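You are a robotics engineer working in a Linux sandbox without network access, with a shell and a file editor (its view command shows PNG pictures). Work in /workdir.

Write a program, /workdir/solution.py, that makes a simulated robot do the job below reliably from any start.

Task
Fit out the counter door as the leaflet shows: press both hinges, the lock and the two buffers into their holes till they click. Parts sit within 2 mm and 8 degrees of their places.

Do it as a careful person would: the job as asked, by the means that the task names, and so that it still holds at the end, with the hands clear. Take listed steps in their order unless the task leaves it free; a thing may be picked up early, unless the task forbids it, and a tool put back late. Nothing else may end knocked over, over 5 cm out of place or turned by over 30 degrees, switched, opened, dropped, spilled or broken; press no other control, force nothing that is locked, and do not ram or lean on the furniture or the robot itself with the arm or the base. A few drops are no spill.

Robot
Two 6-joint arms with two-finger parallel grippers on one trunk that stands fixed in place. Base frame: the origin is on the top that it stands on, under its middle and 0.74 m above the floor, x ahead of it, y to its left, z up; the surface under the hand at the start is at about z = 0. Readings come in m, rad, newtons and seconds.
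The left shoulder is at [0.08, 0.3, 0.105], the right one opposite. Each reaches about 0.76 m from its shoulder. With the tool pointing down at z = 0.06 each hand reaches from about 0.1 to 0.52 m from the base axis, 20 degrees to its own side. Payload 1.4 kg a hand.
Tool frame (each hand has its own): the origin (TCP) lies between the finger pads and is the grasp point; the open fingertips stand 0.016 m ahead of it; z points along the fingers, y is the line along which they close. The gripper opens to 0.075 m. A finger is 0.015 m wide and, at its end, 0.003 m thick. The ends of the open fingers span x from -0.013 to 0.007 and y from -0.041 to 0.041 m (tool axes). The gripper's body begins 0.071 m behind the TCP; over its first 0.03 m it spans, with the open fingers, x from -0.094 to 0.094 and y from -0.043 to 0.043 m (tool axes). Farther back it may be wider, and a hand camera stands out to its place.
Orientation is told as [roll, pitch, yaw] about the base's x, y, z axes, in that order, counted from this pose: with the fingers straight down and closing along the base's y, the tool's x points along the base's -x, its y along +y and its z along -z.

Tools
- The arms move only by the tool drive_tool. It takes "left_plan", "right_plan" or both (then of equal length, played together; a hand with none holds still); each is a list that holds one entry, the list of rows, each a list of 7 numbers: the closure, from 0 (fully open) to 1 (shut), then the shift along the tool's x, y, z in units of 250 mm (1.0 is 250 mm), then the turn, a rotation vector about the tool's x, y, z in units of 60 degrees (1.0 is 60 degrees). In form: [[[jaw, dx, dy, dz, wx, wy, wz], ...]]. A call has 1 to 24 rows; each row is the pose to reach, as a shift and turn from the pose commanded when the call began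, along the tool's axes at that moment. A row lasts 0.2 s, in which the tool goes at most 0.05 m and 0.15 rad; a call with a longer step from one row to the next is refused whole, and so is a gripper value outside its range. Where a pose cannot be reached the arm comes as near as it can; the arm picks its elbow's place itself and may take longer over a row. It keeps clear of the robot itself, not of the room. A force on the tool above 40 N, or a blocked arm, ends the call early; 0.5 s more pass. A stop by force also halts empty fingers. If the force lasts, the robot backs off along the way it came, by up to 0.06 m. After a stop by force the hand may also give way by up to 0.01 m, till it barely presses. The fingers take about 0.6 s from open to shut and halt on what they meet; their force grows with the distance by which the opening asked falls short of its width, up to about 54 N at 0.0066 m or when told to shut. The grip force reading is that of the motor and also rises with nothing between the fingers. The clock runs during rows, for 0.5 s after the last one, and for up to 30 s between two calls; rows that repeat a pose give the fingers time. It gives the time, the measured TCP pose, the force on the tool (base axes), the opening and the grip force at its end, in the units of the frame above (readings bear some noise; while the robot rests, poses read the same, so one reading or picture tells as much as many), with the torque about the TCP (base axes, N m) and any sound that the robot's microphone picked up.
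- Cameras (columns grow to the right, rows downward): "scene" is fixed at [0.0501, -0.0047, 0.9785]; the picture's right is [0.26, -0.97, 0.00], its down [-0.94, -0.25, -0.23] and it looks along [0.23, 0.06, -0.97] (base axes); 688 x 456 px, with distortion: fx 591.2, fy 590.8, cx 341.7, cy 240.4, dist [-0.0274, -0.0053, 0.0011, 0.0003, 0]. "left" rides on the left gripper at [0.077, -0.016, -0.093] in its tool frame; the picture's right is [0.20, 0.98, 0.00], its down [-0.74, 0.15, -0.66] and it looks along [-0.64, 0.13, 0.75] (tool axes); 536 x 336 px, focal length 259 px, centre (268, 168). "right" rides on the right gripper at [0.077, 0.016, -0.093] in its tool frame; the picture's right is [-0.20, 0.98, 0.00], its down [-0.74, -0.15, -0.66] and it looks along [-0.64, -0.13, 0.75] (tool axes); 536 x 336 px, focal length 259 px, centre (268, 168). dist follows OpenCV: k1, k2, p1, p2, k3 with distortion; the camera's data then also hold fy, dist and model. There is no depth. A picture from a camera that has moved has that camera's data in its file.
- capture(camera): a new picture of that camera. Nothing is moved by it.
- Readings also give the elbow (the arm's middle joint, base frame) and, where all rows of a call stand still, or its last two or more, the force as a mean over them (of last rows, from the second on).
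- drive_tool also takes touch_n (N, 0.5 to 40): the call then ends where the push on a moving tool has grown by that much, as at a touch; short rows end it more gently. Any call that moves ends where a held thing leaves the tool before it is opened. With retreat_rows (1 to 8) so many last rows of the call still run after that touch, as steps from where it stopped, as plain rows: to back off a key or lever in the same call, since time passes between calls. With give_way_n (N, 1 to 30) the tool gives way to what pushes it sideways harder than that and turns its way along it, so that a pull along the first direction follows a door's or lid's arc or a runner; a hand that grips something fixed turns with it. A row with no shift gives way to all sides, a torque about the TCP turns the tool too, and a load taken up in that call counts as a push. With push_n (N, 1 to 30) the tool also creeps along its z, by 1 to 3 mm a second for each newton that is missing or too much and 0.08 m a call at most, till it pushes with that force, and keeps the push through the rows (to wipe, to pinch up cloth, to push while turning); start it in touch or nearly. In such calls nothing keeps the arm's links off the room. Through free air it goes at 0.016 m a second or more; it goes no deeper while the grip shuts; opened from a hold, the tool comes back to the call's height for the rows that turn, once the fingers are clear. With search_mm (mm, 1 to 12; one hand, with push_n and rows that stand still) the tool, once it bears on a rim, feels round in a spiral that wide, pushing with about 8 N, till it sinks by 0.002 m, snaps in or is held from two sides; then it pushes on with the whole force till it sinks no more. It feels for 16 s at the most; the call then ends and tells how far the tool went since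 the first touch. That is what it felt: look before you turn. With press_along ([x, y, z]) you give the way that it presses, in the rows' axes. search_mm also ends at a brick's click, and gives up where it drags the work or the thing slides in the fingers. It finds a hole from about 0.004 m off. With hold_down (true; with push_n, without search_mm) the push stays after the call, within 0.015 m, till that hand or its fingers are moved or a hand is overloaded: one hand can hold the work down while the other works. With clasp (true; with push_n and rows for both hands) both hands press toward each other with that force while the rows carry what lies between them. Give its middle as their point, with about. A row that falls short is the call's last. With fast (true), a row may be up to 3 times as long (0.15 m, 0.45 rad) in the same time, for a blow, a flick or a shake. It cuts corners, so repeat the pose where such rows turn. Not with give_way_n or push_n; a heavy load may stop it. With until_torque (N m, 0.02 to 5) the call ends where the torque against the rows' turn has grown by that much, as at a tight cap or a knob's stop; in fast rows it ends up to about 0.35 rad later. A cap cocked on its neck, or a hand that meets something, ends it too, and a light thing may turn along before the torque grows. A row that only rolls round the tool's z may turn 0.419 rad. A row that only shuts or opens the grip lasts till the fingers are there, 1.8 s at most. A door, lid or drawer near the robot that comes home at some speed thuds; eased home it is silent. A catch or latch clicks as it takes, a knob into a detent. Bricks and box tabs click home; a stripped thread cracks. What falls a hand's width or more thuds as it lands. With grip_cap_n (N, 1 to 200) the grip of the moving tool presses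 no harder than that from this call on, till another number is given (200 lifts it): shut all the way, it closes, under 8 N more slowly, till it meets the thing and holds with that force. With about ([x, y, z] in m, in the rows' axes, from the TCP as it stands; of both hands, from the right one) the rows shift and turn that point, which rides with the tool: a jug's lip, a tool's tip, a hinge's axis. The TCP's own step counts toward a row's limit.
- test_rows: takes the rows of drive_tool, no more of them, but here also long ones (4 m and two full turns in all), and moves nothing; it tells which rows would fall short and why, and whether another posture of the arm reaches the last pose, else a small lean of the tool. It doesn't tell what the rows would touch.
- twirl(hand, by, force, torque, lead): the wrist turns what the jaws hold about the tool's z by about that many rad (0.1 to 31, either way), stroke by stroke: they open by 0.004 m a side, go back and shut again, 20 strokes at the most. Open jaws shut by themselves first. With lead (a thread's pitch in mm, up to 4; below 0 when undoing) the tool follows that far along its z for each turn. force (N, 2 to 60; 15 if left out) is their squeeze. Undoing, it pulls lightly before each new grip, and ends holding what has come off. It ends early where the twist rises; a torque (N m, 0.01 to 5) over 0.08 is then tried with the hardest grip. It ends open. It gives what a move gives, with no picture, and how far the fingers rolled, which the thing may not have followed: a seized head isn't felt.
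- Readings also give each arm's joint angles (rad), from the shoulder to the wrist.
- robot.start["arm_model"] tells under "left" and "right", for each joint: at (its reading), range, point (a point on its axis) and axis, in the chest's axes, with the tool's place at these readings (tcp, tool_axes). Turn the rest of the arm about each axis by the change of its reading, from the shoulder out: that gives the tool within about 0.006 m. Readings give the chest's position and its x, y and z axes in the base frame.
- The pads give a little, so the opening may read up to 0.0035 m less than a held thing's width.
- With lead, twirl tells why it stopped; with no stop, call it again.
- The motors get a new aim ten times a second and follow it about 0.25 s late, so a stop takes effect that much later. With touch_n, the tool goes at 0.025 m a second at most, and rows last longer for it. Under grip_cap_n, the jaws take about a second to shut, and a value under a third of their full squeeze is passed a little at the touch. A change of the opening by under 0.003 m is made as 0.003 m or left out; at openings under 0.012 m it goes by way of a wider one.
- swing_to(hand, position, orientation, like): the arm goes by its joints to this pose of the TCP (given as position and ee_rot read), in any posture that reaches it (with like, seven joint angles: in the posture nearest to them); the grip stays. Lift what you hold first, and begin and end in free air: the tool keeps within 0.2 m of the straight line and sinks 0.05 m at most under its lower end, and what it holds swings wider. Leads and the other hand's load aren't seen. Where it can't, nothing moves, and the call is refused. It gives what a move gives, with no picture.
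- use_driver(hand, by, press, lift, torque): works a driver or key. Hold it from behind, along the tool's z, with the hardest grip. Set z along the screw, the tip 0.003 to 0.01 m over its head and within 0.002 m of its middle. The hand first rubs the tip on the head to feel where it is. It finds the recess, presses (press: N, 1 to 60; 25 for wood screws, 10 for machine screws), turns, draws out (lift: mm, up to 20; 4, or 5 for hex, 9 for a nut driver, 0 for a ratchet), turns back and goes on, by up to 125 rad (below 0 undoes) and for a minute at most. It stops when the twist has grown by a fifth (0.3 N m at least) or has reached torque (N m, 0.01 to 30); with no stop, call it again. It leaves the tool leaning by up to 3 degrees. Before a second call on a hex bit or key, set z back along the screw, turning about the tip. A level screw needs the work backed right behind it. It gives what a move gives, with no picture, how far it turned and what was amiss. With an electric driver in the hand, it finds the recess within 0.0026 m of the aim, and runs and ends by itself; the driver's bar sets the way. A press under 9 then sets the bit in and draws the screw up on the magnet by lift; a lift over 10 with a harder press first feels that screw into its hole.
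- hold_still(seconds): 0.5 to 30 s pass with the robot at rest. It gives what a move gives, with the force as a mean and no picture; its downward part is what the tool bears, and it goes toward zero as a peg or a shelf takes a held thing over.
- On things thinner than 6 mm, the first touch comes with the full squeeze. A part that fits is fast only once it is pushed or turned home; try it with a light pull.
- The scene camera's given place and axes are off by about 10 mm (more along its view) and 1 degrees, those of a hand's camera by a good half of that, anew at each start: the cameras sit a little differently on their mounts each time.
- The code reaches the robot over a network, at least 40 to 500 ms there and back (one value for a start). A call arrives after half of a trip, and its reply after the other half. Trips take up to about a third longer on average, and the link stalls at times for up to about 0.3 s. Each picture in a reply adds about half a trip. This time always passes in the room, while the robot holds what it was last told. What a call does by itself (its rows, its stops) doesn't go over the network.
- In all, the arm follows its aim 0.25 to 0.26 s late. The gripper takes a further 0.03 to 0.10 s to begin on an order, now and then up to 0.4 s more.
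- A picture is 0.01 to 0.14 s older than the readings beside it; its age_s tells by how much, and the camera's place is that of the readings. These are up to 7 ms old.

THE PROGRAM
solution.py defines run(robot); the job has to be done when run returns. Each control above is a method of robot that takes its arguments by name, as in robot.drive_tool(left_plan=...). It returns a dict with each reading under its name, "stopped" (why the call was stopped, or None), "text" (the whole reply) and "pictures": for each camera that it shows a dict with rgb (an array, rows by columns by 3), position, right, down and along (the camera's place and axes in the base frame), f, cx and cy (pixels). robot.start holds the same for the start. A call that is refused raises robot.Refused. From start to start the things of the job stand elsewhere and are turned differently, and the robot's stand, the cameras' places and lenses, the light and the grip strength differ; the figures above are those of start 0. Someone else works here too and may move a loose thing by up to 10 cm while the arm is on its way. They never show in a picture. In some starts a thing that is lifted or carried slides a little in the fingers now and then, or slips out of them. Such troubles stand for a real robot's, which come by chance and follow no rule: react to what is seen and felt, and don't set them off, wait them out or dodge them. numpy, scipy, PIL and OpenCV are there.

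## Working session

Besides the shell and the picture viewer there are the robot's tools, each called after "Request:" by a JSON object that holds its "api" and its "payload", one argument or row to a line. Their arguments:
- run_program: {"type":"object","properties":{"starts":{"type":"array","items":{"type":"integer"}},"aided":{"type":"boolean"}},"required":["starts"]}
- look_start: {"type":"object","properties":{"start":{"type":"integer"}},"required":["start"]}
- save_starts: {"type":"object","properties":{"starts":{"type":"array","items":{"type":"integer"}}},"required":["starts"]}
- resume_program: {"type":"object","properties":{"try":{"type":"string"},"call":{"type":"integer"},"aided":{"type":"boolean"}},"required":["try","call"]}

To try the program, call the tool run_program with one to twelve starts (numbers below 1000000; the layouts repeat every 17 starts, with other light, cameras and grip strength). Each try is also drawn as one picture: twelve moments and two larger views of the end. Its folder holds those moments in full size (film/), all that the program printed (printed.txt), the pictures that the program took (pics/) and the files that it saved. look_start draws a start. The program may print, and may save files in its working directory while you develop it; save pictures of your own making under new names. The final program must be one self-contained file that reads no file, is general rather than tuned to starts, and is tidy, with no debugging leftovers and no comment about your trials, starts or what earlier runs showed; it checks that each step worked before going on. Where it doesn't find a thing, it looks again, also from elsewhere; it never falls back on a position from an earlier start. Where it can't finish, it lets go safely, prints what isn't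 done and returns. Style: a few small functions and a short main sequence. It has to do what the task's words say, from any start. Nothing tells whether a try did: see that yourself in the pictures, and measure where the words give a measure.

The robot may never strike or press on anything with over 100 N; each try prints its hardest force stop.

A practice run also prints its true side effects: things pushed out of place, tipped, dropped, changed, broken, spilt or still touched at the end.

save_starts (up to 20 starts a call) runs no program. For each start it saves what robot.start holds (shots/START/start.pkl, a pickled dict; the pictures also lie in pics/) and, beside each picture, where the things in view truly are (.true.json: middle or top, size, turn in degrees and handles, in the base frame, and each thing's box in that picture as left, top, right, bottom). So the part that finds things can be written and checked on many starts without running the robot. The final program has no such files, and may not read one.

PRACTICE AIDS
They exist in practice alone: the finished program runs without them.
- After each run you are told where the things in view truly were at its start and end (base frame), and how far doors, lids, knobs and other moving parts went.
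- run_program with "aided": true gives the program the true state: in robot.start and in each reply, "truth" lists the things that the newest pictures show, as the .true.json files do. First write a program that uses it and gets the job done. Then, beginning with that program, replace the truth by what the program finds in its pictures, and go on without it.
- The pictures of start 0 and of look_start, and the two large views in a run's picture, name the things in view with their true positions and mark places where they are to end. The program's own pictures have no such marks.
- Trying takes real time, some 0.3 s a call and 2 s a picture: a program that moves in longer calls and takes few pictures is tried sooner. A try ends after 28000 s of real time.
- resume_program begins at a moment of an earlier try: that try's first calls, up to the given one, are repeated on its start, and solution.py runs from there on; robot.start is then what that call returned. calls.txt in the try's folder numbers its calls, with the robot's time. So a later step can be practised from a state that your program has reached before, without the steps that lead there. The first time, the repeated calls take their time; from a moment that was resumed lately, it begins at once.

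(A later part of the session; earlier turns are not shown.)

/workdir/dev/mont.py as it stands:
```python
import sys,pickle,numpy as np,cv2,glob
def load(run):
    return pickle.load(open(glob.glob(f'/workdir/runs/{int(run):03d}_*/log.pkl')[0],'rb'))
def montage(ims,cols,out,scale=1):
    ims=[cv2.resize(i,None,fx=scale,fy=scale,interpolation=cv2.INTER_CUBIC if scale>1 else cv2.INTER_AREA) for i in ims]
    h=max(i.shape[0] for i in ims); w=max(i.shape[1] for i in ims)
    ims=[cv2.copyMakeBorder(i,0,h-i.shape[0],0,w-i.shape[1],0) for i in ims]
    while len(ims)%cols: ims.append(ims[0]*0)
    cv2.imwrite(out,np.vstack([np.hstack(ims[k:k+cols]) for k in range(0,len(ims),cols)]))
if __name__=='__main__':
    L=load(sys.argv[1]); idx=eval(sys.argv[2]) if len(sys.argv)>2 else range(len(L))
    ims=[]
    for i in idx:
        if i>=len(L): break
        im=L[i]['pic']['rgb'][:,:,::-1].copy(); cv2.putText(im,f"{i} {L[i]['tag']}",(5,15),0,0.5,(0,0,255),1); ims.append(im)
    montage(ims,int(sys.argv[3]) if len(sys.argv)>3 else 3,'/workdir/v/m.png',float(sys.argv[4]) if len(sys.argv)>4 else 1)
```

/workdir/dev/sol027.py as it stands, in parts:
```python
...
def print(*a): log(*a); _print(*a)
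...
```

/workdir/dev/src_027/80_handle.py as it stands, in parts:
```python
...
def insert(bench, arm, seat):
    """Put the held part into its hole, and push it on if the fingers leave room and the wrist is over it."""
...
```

View /workdir/v/m.png

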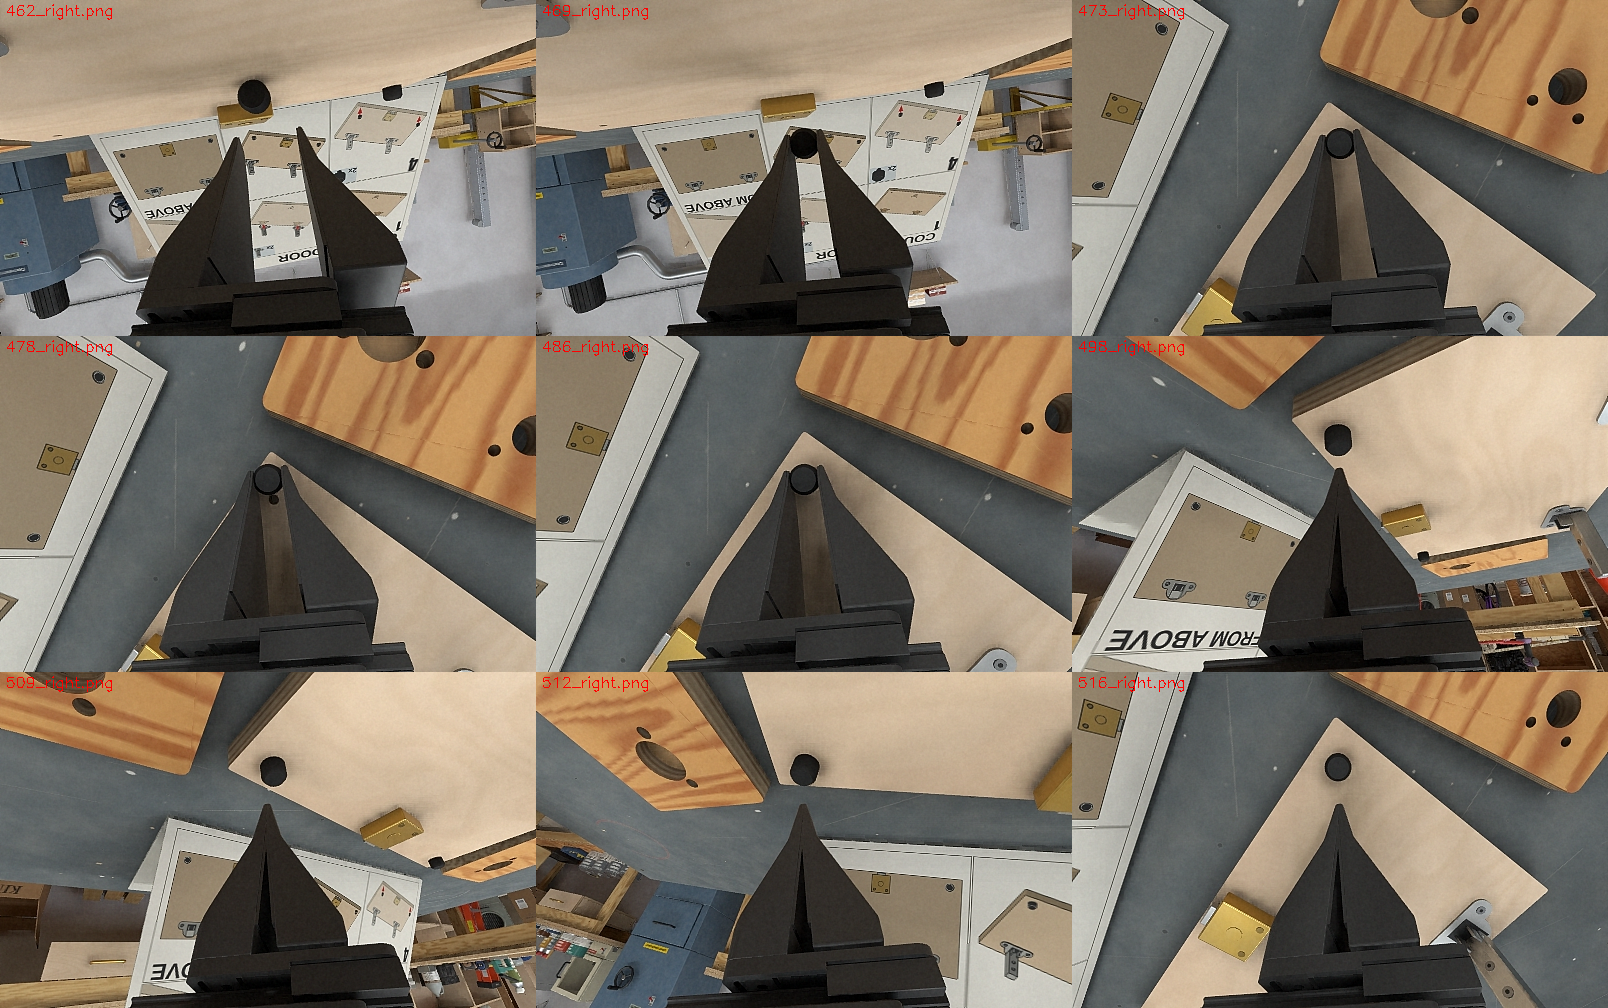

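```bash
cd /workdir; python - <<'E'
import sys,cv2,glob
sys.path.insert(0,'dev')
from mont import montage
fs=sorted(glob.glob('runs/028_start111/pics/*.png'))
print(len(fs), [f.split('/')[-1][:-4] for f in fs])
sel=[f for f in fs if 150<int(f.split('/')[-1][:3])<440]
sel=sel[::max(1,len(sel)//24)][:24]
ims=[]
for f in sel:
    im=cv2.resize(cv2.imread(f),(400,250)); cv2.putText(im,f.split('/')[-1],(5,15),0,0.5,(0,0,255),1); ims.append(im)
montage(ims,4,'v/m.png')
E
```

```text
95 ['000_left', '000_right', '000_scene', '011_scene', '015_left', '018_left', '024_left', '032_right', '037_right', '041_right', '045_right', '048_right', '053_right', '057_right', '062_right', '067_right', '073_left', '077_left', '082_left', '085_left', '089_left', '094_left', '098_left', '101_left', '105_left', '110_left', '118_right', '122_right', '126_right', '130_right', '136_left', '141_left', '145_left', '151_right', '154_right', '158_right', '163_right', '166_right', '170_right', '177_left', '180_left', '184_left', '191_right', '194_right', '197_right', '203_right', '210_right', '213_right', '220_right', '236_right', '240_right', '243_right', '249_left', '256_left', '259_left', '266_left', '282_left', '285_left', '289_left', '297_right', '306_right', '309_right', '315_right', '328_right', '331_right', '335_right', '343_left', '350_left', '354_left', '362_right', '365_right', '368_right', '376_left', '384_left', '388_left', '395_left', '406_left', '419_left', '422_left', '426_left', '433_right', '441_right', '444_right', '450_right', '453_right', '458_right', '462_right', '469_right', '473_right', '478_right', '486_right', '498_right', '509_right', '512_right', '516_right']
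```

View /workdir/v/m.png

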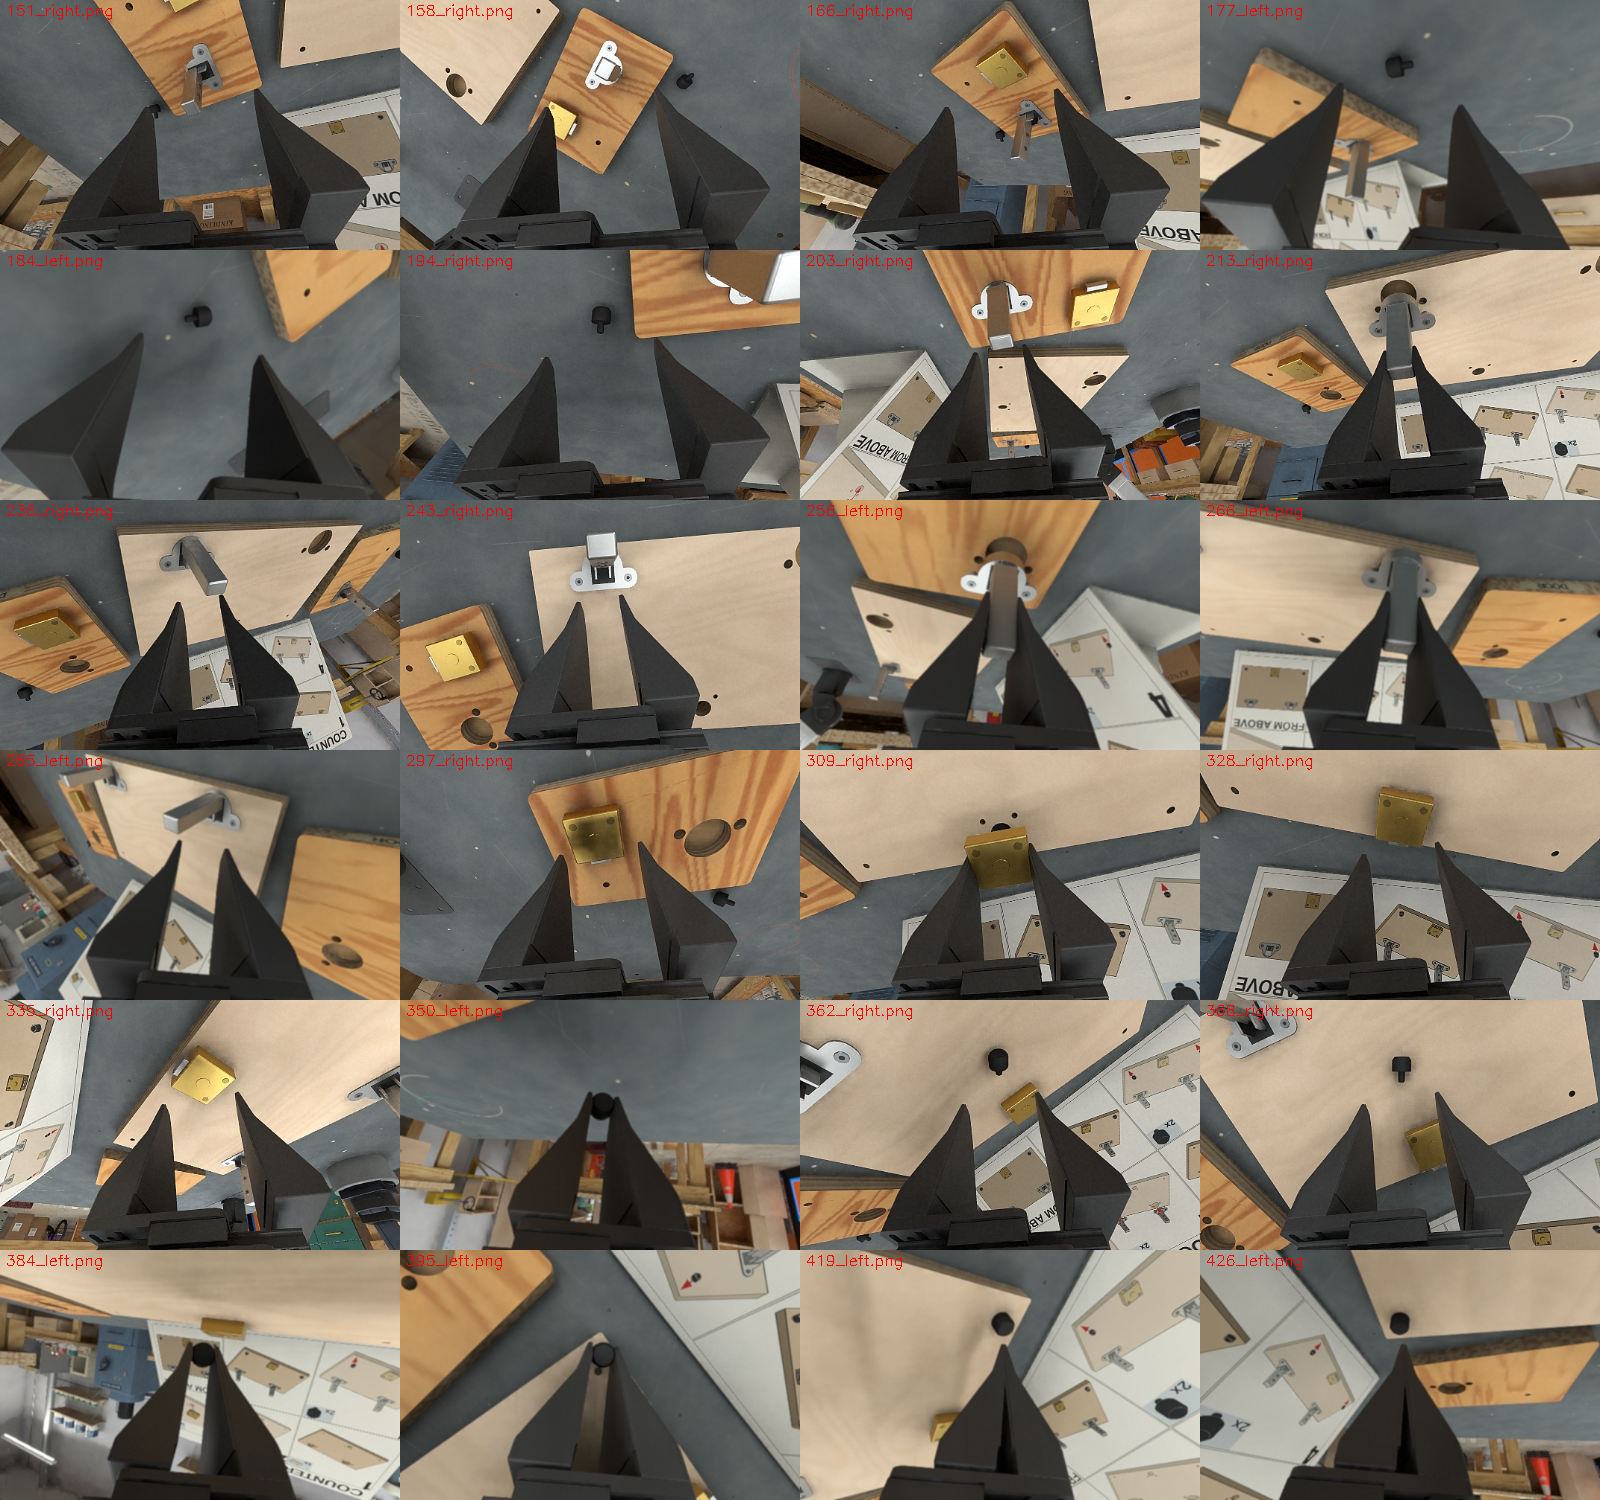

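```bash
cd /workdir; python - <<'E'
import numpy as np
R={70:((.28,.017,-92),[(.361,.11,-92),(.356,-.079,-92)],[(.204,.02,-92)],[(.202,.158),(.194,-.118)]),
74:((.288,-.051,-94),[(.374,.039,-94),(.36,-.151,-94)],[(.212,-.045,-94)],[(.216,.093),(.197,-.182)]),
78:((.254,-.037,-94),[(.34,.052,-95),(.326,-.138,-94)],[(.178,-.031,-94)],[(.162,-.168),(.183,.107)]),
82:((.3,.027,-3),[(.399,.101,-3),(.209,.112,-3)],[(.295,-.049,-3)],[(.433,-.062),(.157,-.047)]),
85:((.247,.025,23),[(.304,.134,23),(.128,.062,22)],[(.275,-.045,23)],[(.405,.002),(.15,-.103)]),
86:((.285,.165,155),[(.166,.134,155),(.338,.053,154)],[(.318,.234,155)],[(.445,.18),(.196,.298)]),
87:((.28,.018,-91),[(.361,.111,-92),(.356,-.079,-92)],[(.203,.02,-91)],[(.194,-.118),(.201,.158)]),
89:((.279,-.088,12),[(.356,.008,11),(.169,-.03,12)],[(.294,-.163,11)],[(.16,-.196),(.43,-.141)]),
90:((.255,-.046,-172),[(.36,-.111,-172),(.172,-.137,-172)],[(.244,.03,-172)],[(.107,.016),(.38,.054)]),
94:((.316,-.044,85),[(.247,.058,85),(.229,-.131,85)],[(.392,-.051,84)],[(.411,.086),(.385,-.189)]),
105:((.254,.013,-24),[(.2,.124,-25),(.373,.046,-25)],[(.222,-.056,-24)],[(.094,-.005),(.346,-.118)]),
111:((.316,-.044,84),[(.229,-.131,85)],[],[(.411,.086),(.384,-.189)])}
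for s,(d,h,l,b) in R.items():
    best=None
    for da in np.linspace(-.5,.5,21):
        a=np.radians(d[2]+da); M=np.array([[np.cos(a),np.sin(a)],[-np.sin(a),np.cos(a)]])
        loc=lambda p:M@(np.array(p[:2])-d[:2])*1000
        e=[np.linalg.norm([abs(loc(p)[0])-x,loc(p)[1]-y]) for ps,x,y in((h,95,79.5),(l,0,-76),(b,138,-82)) for p in ps]
        if best is None or max(e)<max(best[0]): best=(e,[loc(p).round(1).tolist() for p in h+l+b])
    print(s,'max mm %.1f'%max(best[0]),'max deg',max(abs(p[2]-d[2]) for p in h+l),best[1])
E
```

```text
70 max mm 1.4 max deg 0 [[-95.2, 78.5], [93.9, 78.6], [-0.9, -76.1], [-138.8, -81.8], [137.3, -82.3]]
74 max mm 1.0 max deg 0 [[-95.8, 79.4], [94.7, 78.9], [-0.6, -76.2], [-138.6, -82.0], [137.1, -81.5]]
78 max mm 0.5 max deg 1 [[-95.2, 79.1], [95.3, 79.4], [-0.3, -76.2], [137.5, -81.9], [-138.3, -81.6]]
82 max mm 0.7 max deg 0 [[94.6, 79.5], [-95.7, 79.7], [-0.7, -76.2], [137.8, -81.3], [-138.6, -82.0]]
85 max mm 1.1 max deg 1 [[94.4, 78.9], [-95.8, 79.7], [-0.9, -75.4], [137.2, -81.7], [-138.6, -81.1]]
86 max mm 1.0 max deg 1 [[94.5, 78.7], [-95.6, 78.8], [-0.5, -76.5], [-138.4, -81.7], [137.2, -82.4]]
87 max mm 1.0 max deg 1 [[-95.1, 78.5], [95.0, 78.5], [0.0, -77.0], [138.2, -82.4], [-137.9, -82.6]]
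89 max mm 1.1 max deg 1 [[94.9, 78.4], [-96.0, 79.1], [-0.5, -76.5], [-138.4, -81.6], [137.1, -82.5]]
90 max mm 0.9 max deg 0 [[-95.0, 78.9], [94.8, 78.6], [0.4, -76.8], [138.0, -81.9], [-137.6, -81.8]]
94 max mm 1.2 max deg 1 [[95.0, 78.4], [-94.9, 78.3], [0.2, -76.3], [138.4, -82.2], [-137.8, -82.5]]
105 max mm 0.7 max deg 1 [[-95.0, 78.9], [94.8, 79.1], [-0.7, -76.1], [-138.3, -82.4], [137.8, -81.4]]
111 max mm 1.2 max deg 1 [[-94.9, 78.3], [138.5, -82.1], [-137.8, -81.6]]
```

```bash
cd /workdir; sed -n 1,560p solution.py
```

```text
"""Fit out the counter door: press in both hinges, then the lock, then the two buffers.

The arms calibrate themselves on the door and the parts boards, find each part by fitting its
shape to the pictures, and plan a grip that suits both the part's rest and its hole.
"""
from collections import namedtuple
from contextlib import suppress
from copy import copy
from functools import lru_cache
from itertools import permutations, product

import cv2
import numpy as np
from numpy.linalg import inv, norm
from scipy.optimize import least_squares
from scipy.sparse.csgraph import dijkstra
from scipy.spatial import ConvexHull
from scipy.spatial.transform import Rotation

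MM, DEG = 0.001, np.pi / 180
X, Y, Z = np.eye(3)


# ---------------------------------------------------------------- poses and solids

def pose(turn=None, at=(0.0, 0.0, 0.0)):
    """A 4x4 pose, or a stack of them, from rotation matrices and places."""
    turn, at = np.eye(3) if turn is None else turn, np.asarray(at, float)
    out = np.zeros(np.broadcast_shapes(turn.shape[:-2], at.shape[:-1]) + (4, 4))
    out[..., :3, :3], out[..., :3, 3], out[..., 3, 3] = turn, at, 1
    return out


def about(axis, angle):
    """Rotation matrices about a unit axis."""
    k, a = np.cross(np.eye(3), axis), np.asarray(angle, float)[..., None, None]
    return np.eye(3) + np.sin(a) * k + (1 - np.cos(a)) * (k @ k)


def twist(x):
    """The pose given by a rotation vector followed by a shift."""
    return pose(Rotation.from_rotvec(x[..., :3]).as_matrix(), x[..., 3:])


def untwist(T):
    return np.concatenate([Rotation.from_matrix(T[..., :3, :3]).as_rotvec(), T[..., :3, 3]], -1)


def raised(T, height):
    return pose(at=np.multiply.outer(height, Z)) @ T


def righted(T):
    return pose(about(Z, np.arctan2(T[1, 0], T[0, 0])), T[:3, 3])


def carry(T, points):
    """Points, given in the frame T (or a stack of frames), in the frame outside it."""
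    return points @ np.swapaxes(T[..., :3, :3], -1, -2) + T[..., None, :3, 3]


def unit(v):
    return v / np.maximum(norm(v, axis=-1, keepdims=True), 1e-12)


def lattice(*axes):
    return np.stack(np.meshgrid(*axes, indexing="ij"), -1).reshape(-1, len(axes)).astype(float)


def span(reach, step):
    return np.arange(-round(reach / step), round(reach / step) + 1) * step


def hull(points):
    """A convex solid as rows (normal, offset), which are negative inside it."""
    return np.unique(ConvexHull(points).equations.round(7), axis=0)


def box(low, high):
    return np.c_[np.r_[np.eye(3), -np.eye(3)], np.r_[-np.array(high, float), low]]


def placed(T, solids, grow=0.0):
    back = inv(T)
    return [solid @ back - [0, 0, 0, grow] for solid in solids]


def beam(start, end, radius):
    along = unit(end - start)
    side = unit(np.cross(along, Z + 0.01 * X))
    frame = pose(np.c_[side, np.cross(along, side), along], start)
    return placed(frame, [box([0, 0, 0], [0, 0, norm(end - start)])], radius)[0]


def stacked(solids):
    return np.concatenate(solids).astype("f4"), np.cumsum([0] + [len(s) for s in solids[:-1]])


def distance(solids, points):
    """How far, at least, each point lies outside all the solids."""
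    planes, firsts = stacked(solids)
    flat, out = points.reshape(-1, 3).astype("f4"), []
    for chunk in np.array_split(flat, len(flat) // 8000 + 1):
        heights = planes[:, :3] @ chunk.T + planes[:, 3:]
        out.append(np.min([h.max(0) for h in np.split(heights, firsts[1:])], 0))
    return np.concatenate(out).reshape(points.shape[:-1])


def crosses(solids, starts, ends):
    """Which of the segments pass through a solid."""
    if not solids or not len(starts):
        return np.zeros(len(starts), bool)
    planes, firsts = stacked(solids)
    a = starts.astype("f4") @ planes[:, :3].T + planes[:, 3]
    slope = (ends - starts).astype("f4") @ planes[:, :3].T + np.float32(1e-12)
    t = -a / slope
    enter = np.maximum.reduceat(np.where(slope < 0, t, 0), firsts, axis=1)
    leave = np.minimum.reduceat(np.where(slope < 0, 1, t), firsts, axis=1)
    return (np.maximum(enter, 0) < np.minimum(leave, 1)).any(1)


# ---------------------------------------------------------------- shapes (drawn in mm)

def circle(r, x=0.0, y=0.0, n=24):
    angles = (np.arange(n) + 0.5) * 2 * np.pi / n
    return np.c_[x + r * np.cos(angles), y + r * np.sin(angles)]


def oblong(x0, x1, y0, y1, r=0.0):
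    """A rectangle's outline, its corners rounded by r."""
    corners = np.array([[x1 - r, y1 - r], [x0 + r, y1 - r], [x0 + r, y0 + r], [x1 - r, y0 + r]])
    return np.repeat(corners, 6, 0) + circle(r) if r else corners


def level(outline, z):
    return np.c_[outline, np.full(len(outline), z)] * MM


def prism(outline, z0, z1, top=None):
    return level(outline, z0), level(outline if top is None else top, z1)


def drum(r, z0, z1):
    return hull(np.vstack(prism(circle(r, n=12), z0, z1)))


def stations(loop, pitch):
    """Evenly spaced points round a loop, with the direction and the number of the side of each."""
    sides = np.roll(loop, -1, 0) - loop
    ends = np.cumsum(norm(sides, axis=1))
    count = max(8, round(ends[-1] / pitch))
    run = (np.arange(count) + 0.5) * ends[-1] / count
    side = np.searchsorted(ends, run)
    way = unit(sides[side])
    return loop[side] + sides[side] - (ends[side] - run)[:, None] * way, way, side


def skin_points(pieces, extra=16):
    """The pieces' main corners, and more points in the widest gaps between them."""
    chosen = np.unique(np.vstack([loop[::len(loop) // 4] for piece in pieces for loop in piece]), axis=0)
    dense = np.vstack([stations(loop, 3 * MM)[0] for low, high in pieces for loop in np.linspace(low, high, 7)])
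    for _ in range(extra):
        chosen = np.vstack([chosen, dense[norm(dense[:, None] - chosen, axis=2).min(1).argmax()]])
    return chosen


class Shape:
    """Convex pieces and flat marks on them, with samples of the edges that a camera sees.

    A tone says whether the thing or the mark is lighter (1) or darker (-1) than what is round it.
    """

    def __init__(self, pieces, marks=(), tone=0, pitch=2.5, edges=True):
        self.solids = [hull(np.vstack(piece)) for piece in pieces]
        self.cores = placed(np.eye(4), self.solids, -0.25 * MM)
        self.boxes = [box(np.vstack(piece).min(0), np.vstack(piece).max(0)) for piece in pieces]
        self.corners = np.vstack([np.vstack(piece) for piece in pieces])
        self.centre = (self.corners.min(0) + self.corners.max(0)) / 2
        self.skin = skin_points(pieces)
        self.tone, self.rows = tone, []
        for low, high in pieces if edges else ():
            self.add_piece(low, high, pitch * MM)
        for loop, mark_tone in marks:
            at, way, _ = stations(loop, min(pitch * MM, np.ptp(loop, axis=0).max() / 4))
            up = unit(np.cross(loop, np.roll(loop, -1, 0)).sum(0))
            self.add(at + 0.05 * MM * up, way, up, up, np.cross(way, up), mark_tone, False)
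        rows = np.vstack(self.rows or [np.zeros((1, 17))])
        rows = rows[distance(self.solids, rows[:, :3] + 0.2 * MM * rows[:, 9:12]) > 0.1 * MM]
        self.at, self.way, self.face_a, self.face_b, self.out = np.split(rows[:, :15], 5, 1)
        self.tones, self.outline_only = rows[:, 15], rows[:, 16] > 0

    def add(self, at, way, face_a, face_b, out, tone, outline_only):
        columns = [np.broadcast_to(v, at.shape) for v in (at, way, face_a, face_b, out)]
        self.rows.append(np.hstack(columns + [np.tile([tone, outline_only], (len(at), 1))]))

    def add_piece(self, low, high, pitch):
        faces = unit(np.cross(np.roll(low, -1, 0) - low, high - low))
        for loop, lid in ((low, -Z), (high, Z)):
            at, way, side = stations(loop, pitch)
            self.add(at, way, lid, faces[side], lid + faces[side], self.tone, self.tone != 0)
        for a, b, face, before in zip(low, high, faces, np.roll(faces, 1, 0)):
            count = int(norm(b - a) / pitch + 0.3)
            at = a + (b - a) * (np.arange(count)[:, None] + 0.5) / max(count, 1)
            self.add(at, unit(b - a), face, before, face + before, self.tone, self.tone != 0 or len(low) > 8)

    def visible(self, eye):
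        """The numbers of the edge samples that show from a point in the shape's own frame."""
        sight = eye - self.at
        a, b = (sight * self.face_a).sum(1) > 0, (sight * self.face_b).sum(1) > 0
        shown = np.flatnonzero(np.where(self.outline_only, a ^ b, a | b))
        at = self.at[shown]
        if self.tone:
            beyond = at + 0.5 * MM * unit(self.out[shown])
            return shown[~crosses(self.solids, 2 * beyond - eye, eye)]
        return shown[~crosses(self.cores, at, eye)]


def slab(outline, thickness, holes=()):
    marks = [(level(outline, 0), 1)] + [(level(circle(r, x, y), 0), -1) for x, y, r in holes]
    (x0, y0), (x1, y1) = outline.min(0), outline.max(0)
    return Shape([prism(oblong(x0, x1, y0, y1), -thickness, 0)], marks, pitch=5, edges=False)


def finger_pieces(side, profile):
    """A finger from rows (z, rear x, front x, inner y, outer y), as it stands when shut."""
    loops = [level(oblong(x0, x1, *np.sort([side * y0, side * y1])), z)
             for z, x0, x1, y0, y1 in profile]
    return list(zip(loops, loops[1:]))


SLAB_TOP = 18 * MM
CUPS, LOCK_HOLE, BUFFER_HOLES = [(-95, 78), (95, 78)], (0, -74), [(-138, -82), (138, -82)]
DOOR = slab(oblong(-160, 160, -100, 100), 18,
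            [(x, y, 17.6) for x, y in CUPS] + [(x + s, y - 9.5, 4.1) for x, y in CUPS for s in (-22.5, 22.5)]
            + [(*LOCK_HOLE, 9.6), (-13.5, -60.5, 2.7), (13.5, -60.5, 2.7)] + [(x, y, 3.1) for x, y in BUFFER_HOLES])
BOARD = slab(oblong(-62.5, 62.5, -90, 90, 6), 18)

# A part's origin is the point that comes to lie in the middle of its hole's mouth; z is up.
HINGE = Shape(
    [prism(oblong(-31.3, 31.3, -18.6, -0.4, 9), 0, 1.8), prism(circle(18.6), 0, 1.8), prism(circle(17.4), -12, 0),
     prism(circle(3.9, -22.5, -9.5, 12), -10, 0), prism(circle(3.9, 22.5, -9.5, 12), -10, 0),
     prism(oblong(-9, 9, 1.6, 16.2, 2), 1.8, 66.9)],
    [(level(oblong(-10.4, 10.4, -13, 13), 1.8), -1)]
    + [(level(circle(3.7, x, -9.5), 1.8), -1) for x in (-22.5, 22.5)]
    + [(level(circle(3.1, 0, z), -1.6) @ about(X, -90 * DEG), -1) for z in (32, 50)])
LOCK = Shape(
    [prism(oblong(-19.7, 19.7, -19.7, 19.7), 0, 13), prism(oblong(-8.5, 8.5, -24.3, -19.7), 3.9, 9.5),
     prism(circle(9.3), -16, 0), prism(circle(2.4, -13.5, 13.5, 12), -13, 0), prism(circle(2.4, 13.5, 13.5, 12), -13, 0)],
    [(level(circle(2.8, x, 13.6), 13), -1) for x in (-13.6, 13.6)], pitch=2)
BUFFER = Shape([prism(circle(7.9), 0, 9.1), prism(circle(7.9), 9.1, 11.3, circle(6.1)), prism(circle(2.8, n=12), -8.7, 0)],
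               tone=-1, pitch=1.3)

FINGER = [(-71, -94, 7, 4, 27), (-55, -94, 6.6, 3.1, 24), (-29.5, -62, 6.6, 1.8, 13.8),
          (-14.6, -43.5, 6.5, 0.9, 7.6), (-2.1, -28, 6.3, 0.2, 5.5), (13, -9.1, 6.3, 0, 3)]
FINGERS = {side: Shape(finger_pieces(side, FINGER), edges=False) for side in (-1, 1)}
PAD = hull(MM * np.array([[x, y, row[0]] for row in FINGER for x in row[1:3] for y in (-99, 99)]))


# ---------------------------------------------------------------- fitting shapes to pictures

Edges = namedtuple("Edges", "at pixel normal tone length")
Matches = namedtuple("Matches", "at pixel normal weight")
Fit = namedtuple("Fit", "pose score count")
BINS, CHANCE = 16, 0.3


class View:
    """A picture, the pose of its camera, and the solids that stood in the way of it."""

    def __init__(self, picture, camera, blockers):
        self.rgb, self.camera, self.blockers = picture["rgb"], camera, blockers
        self.focal = np.array([picture["f"], picture.get("fy", picture["f"])])
        self.middle = np.array([picture["cx"], picture["cy"]]) - 0.5
        if "dist" in picture:
            lens = np.c_[np.r_[np.diag(self.focal), [[0, 0]]], np.r_[self.middle, 1]]
            self.rgb = cv2.undistort(self.rgb, lens, np.array(picture["dist"], float))
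        self.size = np.array(self.rgb.shape[1::-1])

    @property
    def eye(self):
        return self.camera[:3, 3]

    def project(self, points, camera=None):
        camera = self.camera if camera is None else camera
        local = (points - camera[:3, 3]) @ camera[:3, :3]
        return local[..., :2] / np.maximum(local[..., 2:], 1e-3) * self.focal + self.middle

    def inside(self, pixels, border=0):
        return ((pixels >= border) & (pixels <= self.size - 1 - border)).all(-1)

    def sees(self, points, blockers=(), border=4):
        return self.inside(self.project(points), border) & ~crosses(self.blockers + list(blockers), points, self.eye)

    def edges(self, shape, T, blockers=()):
        """The shape's visible edge samples, as they would lie in the picture."""
        eye = carry(inv(T), self.eye)[0]
        shown = shape.visible(eye)
        shown = shown[self.sees(carry(T, shape.at[shown]), blockers)]
        at = shape.at[shown]
        pixel, ahead, outside = (self.project(carry(T, at + 1e-4 * v))
                                 for v in (0, shape.way[shown], shape.out[shown]))
        normal = unit(ahead - pixel)[:, ::-1] * [1, -1]
        normal *= np.where(((outside - pixel) * normal).sum(1) < 0, -1, 1)[:, None]
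        length = norm(np.cross(shape.way[shown], unit(at - eye)), axis=1).astype("f4")
        return Edges(at, pixel, normal, shape.tones[shown], length)

    @lru_cache(maxsize=16)
    def edge_maps(self, spread):
        """Per direction, how much each pixel is like an edge: first those that get darker, then any."""
        if spread:
            disc = cv2.getStructuringElement(cv2.MORPH_ELLIPSE, (2 * spread + 1,) * 2)
            return np.array([cv2.dilate(layer, disc) for layer in self.edge_maps(0)])
        image = cv2.GaussianBlur(self.rgb.astype("f4"), (0, 0), 0.8)
        scale = 8 * (cv2.GaussianBlur(image.mean(2), (0, 0), 1.5)[..., None] + 25)
        gx, gy = cv2.Sobel(image, -1, 1, 0) / scale, cv2.Sobel(image, -1, 0, 1) / scale
        xx, xy, yy, dx, dy = (g @ np.full(3, 1 / 3, "f4") for g in (gx * gx, gx * gy, gy * gy, gx, gy))
        darker, lighter, either = [], [], []
        for c, s in zip(*(f(np.arange(BINS // 2, dtype="f4") * 2 * np.pi / BINS) for f in (np.cos, np.sin))):
            power = np.maximum(c * c * xx + 2 * c * s * xy + s * s * yy, 0)
            like = (255 * power / (power + 0.04 ** 2) * (power / (xx + yy + 1e-9)) ** 3).astype("u1")
            falls = c * dx + s * dy < 0
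            darker.append(like * falls), lighter.append(like * ~falls), either.append(like)
        return np.array(darker + lighter + either)

    def likeness(self, edges, T, shifts, spread):
        """The summed edge likeness of the samples, for each of some shifts of their shape."""
        turn = np.arctan2(edges.normal[:, 1], edges.normal[:, 0]) + np.pi * (edges.tone < 0)
        way = np.rint(turn * BINS / (2 * np.pi)).astype(int) % BINS
        layer = np.where(edges.tone == 0, BINS + way % (BINS // 2), way)
        lens = np.c_[np.r_[np.diag(self.focal), [self.middle + 0.5]], Z]
        at, moves = (carry(inv(self.camera) @ T, edges.at) @ lens).T, (shifts @ self.camera[:3, :3] @ lens).T
        x, y, depth = moves.astype("f4")[:, :, None] + at.astype("f4")[:, None]
        width, height = self.size.tolist()
        index = (y / depth).astype("i4") * width + (x / depth).astype("i4") + (layer * width * height).astype("i4")
        return self.edge_maps(spread).take(index, mode="clip") @ edges.length / 255

    def match(self, edges, reach):
        """For each edge sample, the likeliest edge of the picture along its normal."""
        steps = span(reach + 1, 0.5)
        grid = (edges.pixel[:, None] + edges.normal[:, None] * steps[:, None]).astype("f4")
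        along = edges.normal[:, None, ::-1].astype("f4") * np.float32([0.7, -0.7])
        image = self.rgb.astype("f4")
        line = sum(cv2.remap(image, grid + k * along, None, cv2.INTER_CUBIC, borderMode=cv2.BORDER_REPLICATE)
                   for k in (-1, 0, 1)) / 3
        change, tone = line[:, 2:] - line[:, :-2], edges.tone[:, None]
        slope = np.where(tone == 0, norm(change, axis=2) / 3 ** 0.5, -tone * change.mean(2))
        before, here, after = slope[:, :-2], slope[:, 1:-1], slope[:, 2:]
        contrast = np.maximum(here, 0) / (line[:, 2:-2].mean(2) + 25)
        strength = contrast ** 2 / (contrast ** 2 + 0.08 ** 2) * (here >= before) * (here > after)
        pick = np.arange(len(grid)), (strength * np.exp(-(steps[2:-2] / reach) ** 2)).argmax(1)
        peak = np.clip(0.25 * (after - before) / np.maximum(2 * here - before - after, 1e-6), -0.25, 0.25)
        offset = steps[2:-2][pick[1]] + peak[pick]
        return Matches(edges.at, edges.pixel + edges.normal * offset[:, None], edges.normal, strength[pick])

    def misses(self, matches, T, camera=None):
        return ((self.project(carry(T, matches.at), camera) - matches.pixel) * matches.normal).sum(1)


def agreement(views, shape, T, blockers=(), play=0.0):
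    """How well, from 0 to 1, and on how many samples the pictures show the shape, give or take some pixels."""
    total = count = 0
    for view in views:
        edges = view.edges(shape, T, blockers)
        if len(edges.at):
            matches = view.match(edges, 1.5 + play)
            miss = view.misses(matches, T) + lattice(span(play, 0.5), span(play, 0.5)) @ edges.normal.T
            total += (np.exp(-miss ** 2) @ (matches.weight * edges.length)).max()
            count += edges.length.sum()
    return total / (count + 8), count


def sweep(views, shape, poses, shifts, blockers=(), spread=1, keep=3):
    """Try each pose at each shift and give the few that match the pictures best."""
    found = []
    for T in poses:
        total = np.zeros(len(shifts))
        for view in views:
            edges = view.edges(shape, T, blockers)
            total += view.likeness(edges, T, shifts, spread) - CHANCE * edges.length.sum()
        found.append((total.max(), pose(at=shifts[total.argmax()]) @ T))
    return [T for _, T in sorted(found, key=lambda f: -f[0])[:keep]]


def pull(view, matches, T, frame, reach):
    """Linear equations for the twist of T, in a frame's axes, and the picture's shift that put edges on matches."""
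    miss = view.misses(matches, T)
    slope = np.stack([view.misses(matches, pose(at=1e-5 * axis) @ T) - miss for axis in frame[:3, :3].T], 1) / 1e-5
    weight = np.sqrt(matches.weight) / (1 + (3 * miss / reach) ** 2) / reach
    return np.c_[np.cross(carry(inv(frame) @ T, matches.at), slope), slope, matches.normal, miss] * weight[:, None]


def refine(views, shape, start, doubt, blockers=(), frame=None, reaches=(3, 2, 1.5, 1.5)):
    """Pull a pose onto the pictures' edges; doubt is its spread (turn, shift) in a frame's axes.

    Several views never quite agree, so each of them may shift by a few pixels.
    """
    frame = pose(at=carry(start, shape.centre)[0]) if frame is None else frame
    spreads = np.r_[doubt, np.full(2 * len(views), 2.5 if len(views) > 1 else 1e-3)]
    T, middles, views = start, np.reshape([view.middle for view in views], (-1, 2)), [copy(view) for view in views]
    shifts = np.zeros_like(middles)
    for reach in reaches:
        seen = [(k, view.edges(shape, T, blockers)) for k, view in enumerate(views)]
        seen = [(k, views[k].match(edges, reach)) for k, edges in seen if len(edges.at)]
        for _ in range(3):
            strayed = np.r_[untwist(inv(frame) @ T @ inv(start) @ frame), shifts.ravel()]
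            rows = [np.c_[np.eye(len(spreads)), strayed] / spreads[:, None]]
            for k, matches in seen:
                own = pull(views[k], matches, T, frame, reach)
                rows.append(np.c_[own[:, :6], np.kron(np.eye(len(views))[k], own[:, 6:8]), own[:, 8]])
            rows = np.vstack(rows)
            step = np.linalg.lstsq(rows[:, :-1], -rows[:, -1], rcond=None)[0]
            T, shifts = frame @ twist(step[:6]) @ inv(frame) @ T, shifts + step[6:].reshape(-1, 2)
            for view, middle in zip(views, middles + shifts):
                view.middle = middle
    return Fit(T, *agreement(views, shape, T, blockers))


def merit(fit):
    """How many more of a fit's edge samples the pictures show than they would by chance."""
    return (fit.score - CHANCE) * fit.count


def fits_near(views, shape, families, shifts, doubt, blockers, spread=1, frame=None):
    """The likeliest few fits near each of some families of poses, at any of the shifts."""
    reaches = (*range(2 * spread + 1, 2, -2), 2, 1.5, 1.5)
    return [refine(views, shape, T, doubt, blockers, frame, reaches)
            for poses in families for T in sweep(views, shape, poses, shifts, blockers, spread)]


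def best_fit(views, shape, poses, shifts, doubt, blockers, spread=1, frame=None):
    return max(fits_near(views, shape, [poses], shifts, doubt, blockers, spread, frame), key=merit)


def spread_of(turn, shift):
    return np.r_[np.broadcast_to(turn, 3) * DEG, np.broadcast_to(shift, 3) * MM]


# ---------------------------------------------------------------- one arm

UPPER, FORE, WRIST, BEND = 0.264, 0.2522, 0.074, 0.2402
WRIST_IN_TOOL = np.array([-0.044, 0.0, -0.166])
LOW = np.array([-2.4, -1.53, 0.035, -1.535, -1.535, -2.059])
HIGH = np.array([2.4, 2.05, 3.05, 1.535, 1.535, 2.059])
DOWN = np.diag([-1.0, 1.0, -1.0])
OPEN = 75 * MM
DROOP = np.array([0, 0.2, 0.1, 0.12, 0, 0]) * DEG
STIFFNESS = np.array([80, 80, 80, 13, 13, 13])
SHAKES = np.outer((-1) ** np.arange(10), [1, 1, -1, 1, -1, 1])
PALM = box([-0.094, -0.05, -0.101], [0.02, 0.05, -0.068])
FOOT = [drum(42, -105, -55), drum(64, -55, 25)]
LINK_MIX = np.array([[0, 1 - k, k, 0] for k in (0, 0.25, 0.5, 0.75, 1)] + [[0, 0, 0.5, 0.5], [0, 0, 0, 1]])
HAND_BALLS = MM * np.array(
    [[-44, 0, z, 36] for z in (-105, -135)] + [[x, y, -85, 18] for x in (-80, -44, -8) for y in (-35, 0, 35)]
    + [[x, 0, -108, 14] for x in (10, 35, 60)] + [[85, y, -109, 16] for y in (-24, 0, 24)])


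def leans(q):
    """How far the upper arm, the forearm and the wrist lean from the upright."""
    return np.cumsum(q[..., 1:4], -1) - [0, BEND, 0]


def skeleton(q):
    """The places of the shoulder, elbow and wrist joints and the tool's pose, seen from the arm's foot."""
    yaw, lean = about(Z, q[..., 0]), leans(q)
    links = np.stack([np.sin(lean), 0 * lean, np.cos(lean)], -1) * [[UPPER], [FORE], [WRIST]]
    joints = (np.cumsum(np.insert(links, 0, 0, -2), -2) + 0.02 * X) @ np.swapaxes(yaw, -1, -2)
    turn = yaw @ about(Y, lean[..., 2]) @ about(X, q[..., 4]) @ about(Z, q[..., 5])
    return joints, pose(turn, joints[..., 3, :] - turn @ WRIST_IN_TOOL)


def angles_for(T):
    """The joint angles for a tool pose seen from the arm's foot; nan where there are none."""
    x, y, z = np.moveaxis(T[..., :3, 3] + T[..., :3, :3] @ WRIST_IN_TOOL, -1, 0)
    yaw = np.arctan2(y, x)
    turn = about(Z, -yaw) @ T[..., :3, :3]
    lean = np.arctan2(turn[..., 0, 2], turn[..., 2, 2]) % (2 * np.pi)
    out, up = np.hypot(x, y) - 0.02 - WRIST * np.sin(lean), z - WRIST * np.cos(lean)
    with np.errstate(invalid="ignore"):
        bend = np.arccos((out ** 2 + up ** 2 - UPPER ** 2 - FORE ** 2) / (2 * UPPER * FORE))
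    shoulder = np.arctan2(out, up) - np.arctan2(FORE * np.sin(bend), UPPER + FORE * np.cos(bend))
    return np.stack([yaw, shoulder, bend + BEND, lean - shoulder - bend - BEND,
                     -np.arcsin(np.clip(turn[..., 1, 2], -1, 1)), np.arctan2(turn[..., 1, 0], turn[..., 1, 1])], -1)


def slack(q):
    """How far the joints are from their limits, and the wrist from standing over the foot."""
    outward = np.sin(leans(q)) @ [UPPER, FORE, WRIST] - 0.015
    return np.nan_to_num(np.minimum(np.minimum(q - LOW, HIGH - q).min(-1), 3 * outward), nan=-1)


def gravity(q):
    """Roughly the torque, in N m, that the arm's weight puts on each joint."""
    return (np.sin(leans(q)) * [9.0, 5.4, 1.7]) @ np.c_[np.zeros(3), np.tri(3), np.zeros((3, 2))]


def friction(q):
    """How far each joint's aim has to lead before the joint moves."""
    return ([0.5, 0.2, 0.25, 0.8, 1.05, 0.85] + np.abs(gravity(q)) * [0, 0.11, 0.12, 0.3, 0, 0]) * DEG


def finger_poses(tool, opening):
    return [(FINGERS[side], tool @ pose(at=np.multiply.outer(opening, side / 2 * Y))) for side in (-1, 1)]


def camera_pose(picture):
    axes = np.c_[picture["right"], picture["down"], picture["along"]]
    return pose(Rotation.from_matrix(axes).as_matrix(), picture["position"])


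class Trouble(Exception):
    """A step did not work out."""


class Arm:
    """An arm's joints as read (q) and as commanded (aim), and the errors found in its model."""

    def __init__(self, robot, hand):
        self.robot, self.hand, self.side = robot, hand, 1 if hand == "left" else -1
        self.plain_foot = pose(at=[0.06, 0.3 * self.side, 0.105])
        self.parked, self.clicks = np.array([0.35 * self.side, -0.55, 1.25, 1.2, 0, 0]), 0
        self.read(robot.start)
        self.plain_mount = inv(self.plain(self.q)) @ camera_pose(robot.start["pictures"][hand])
        self.aim, self.opening, self.load, self.tried = self.q, OPEN, None, []
        self.set_errors(np.zeros(25))

    def set_errors(self, errors):
        """Errors count in units of their usual spread: joint zeros, backlash, flex, foot, camera mount."""
        self.errors, self.zeros = errors, 2.5 * DEG * errors[:6]
        self.backlash = ([0.17, 0.2, 0.1, 0.1, 0.1, 0.1] + 0.07 * errors[6:12]) * DEG
        self.flex = (0.08 + 0.05 * errors[12]) * DEG
        self.foot = self.plain_foot @ twist(spread_of(1, [2, 4, 5]) * errors[13:19])
        self.mount = self.plain_mount @ twist(spread_of(0.6, [4, 4, 7]) * errors[19:])

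    def offsets(self, q, lead=0.0):
        """How far the links truly are from the motors' angles."""
        weight = gravity(q)
        return self.zeros + self.flex * weight + self.backlash * np.tanh(5 * weight - 2 * lead / friction(q))

    def read(self, reply):
        turn = Rotation.from_euler("xyz", reply[self.hand + "_ee_rot"]).as_matrix() @ DOWN
        self.q = angles_for(inv(self.plain_foot) @ pose(turn, reply[self.hand + "_position"]))
        self.width, self.reply = reply[self.hand + "_width"], reply
        heard = str(reply.get("heard"))
        self.clicks += heard.count("snap") + heard.count("click") - heard.count("pop")

    @property
    def gap(self):
        return max(self.opening, self.width) if self.load else self.opening

    @property
    def holds(self):
        return self.opening == 0 and self.width > 2 * MM

    def plain(self, q):
        return self.plain_foot @ skeleton(q)[1]

    def tool(self, q=None, aim=None):
        """The tool's true pose, now or at other readings."""
        q, aim = (self.q, self.aim) if q is None else (q, aim)
        return self.foot @ skeleton(q + self.offsets(q, aim - q))[1]
```

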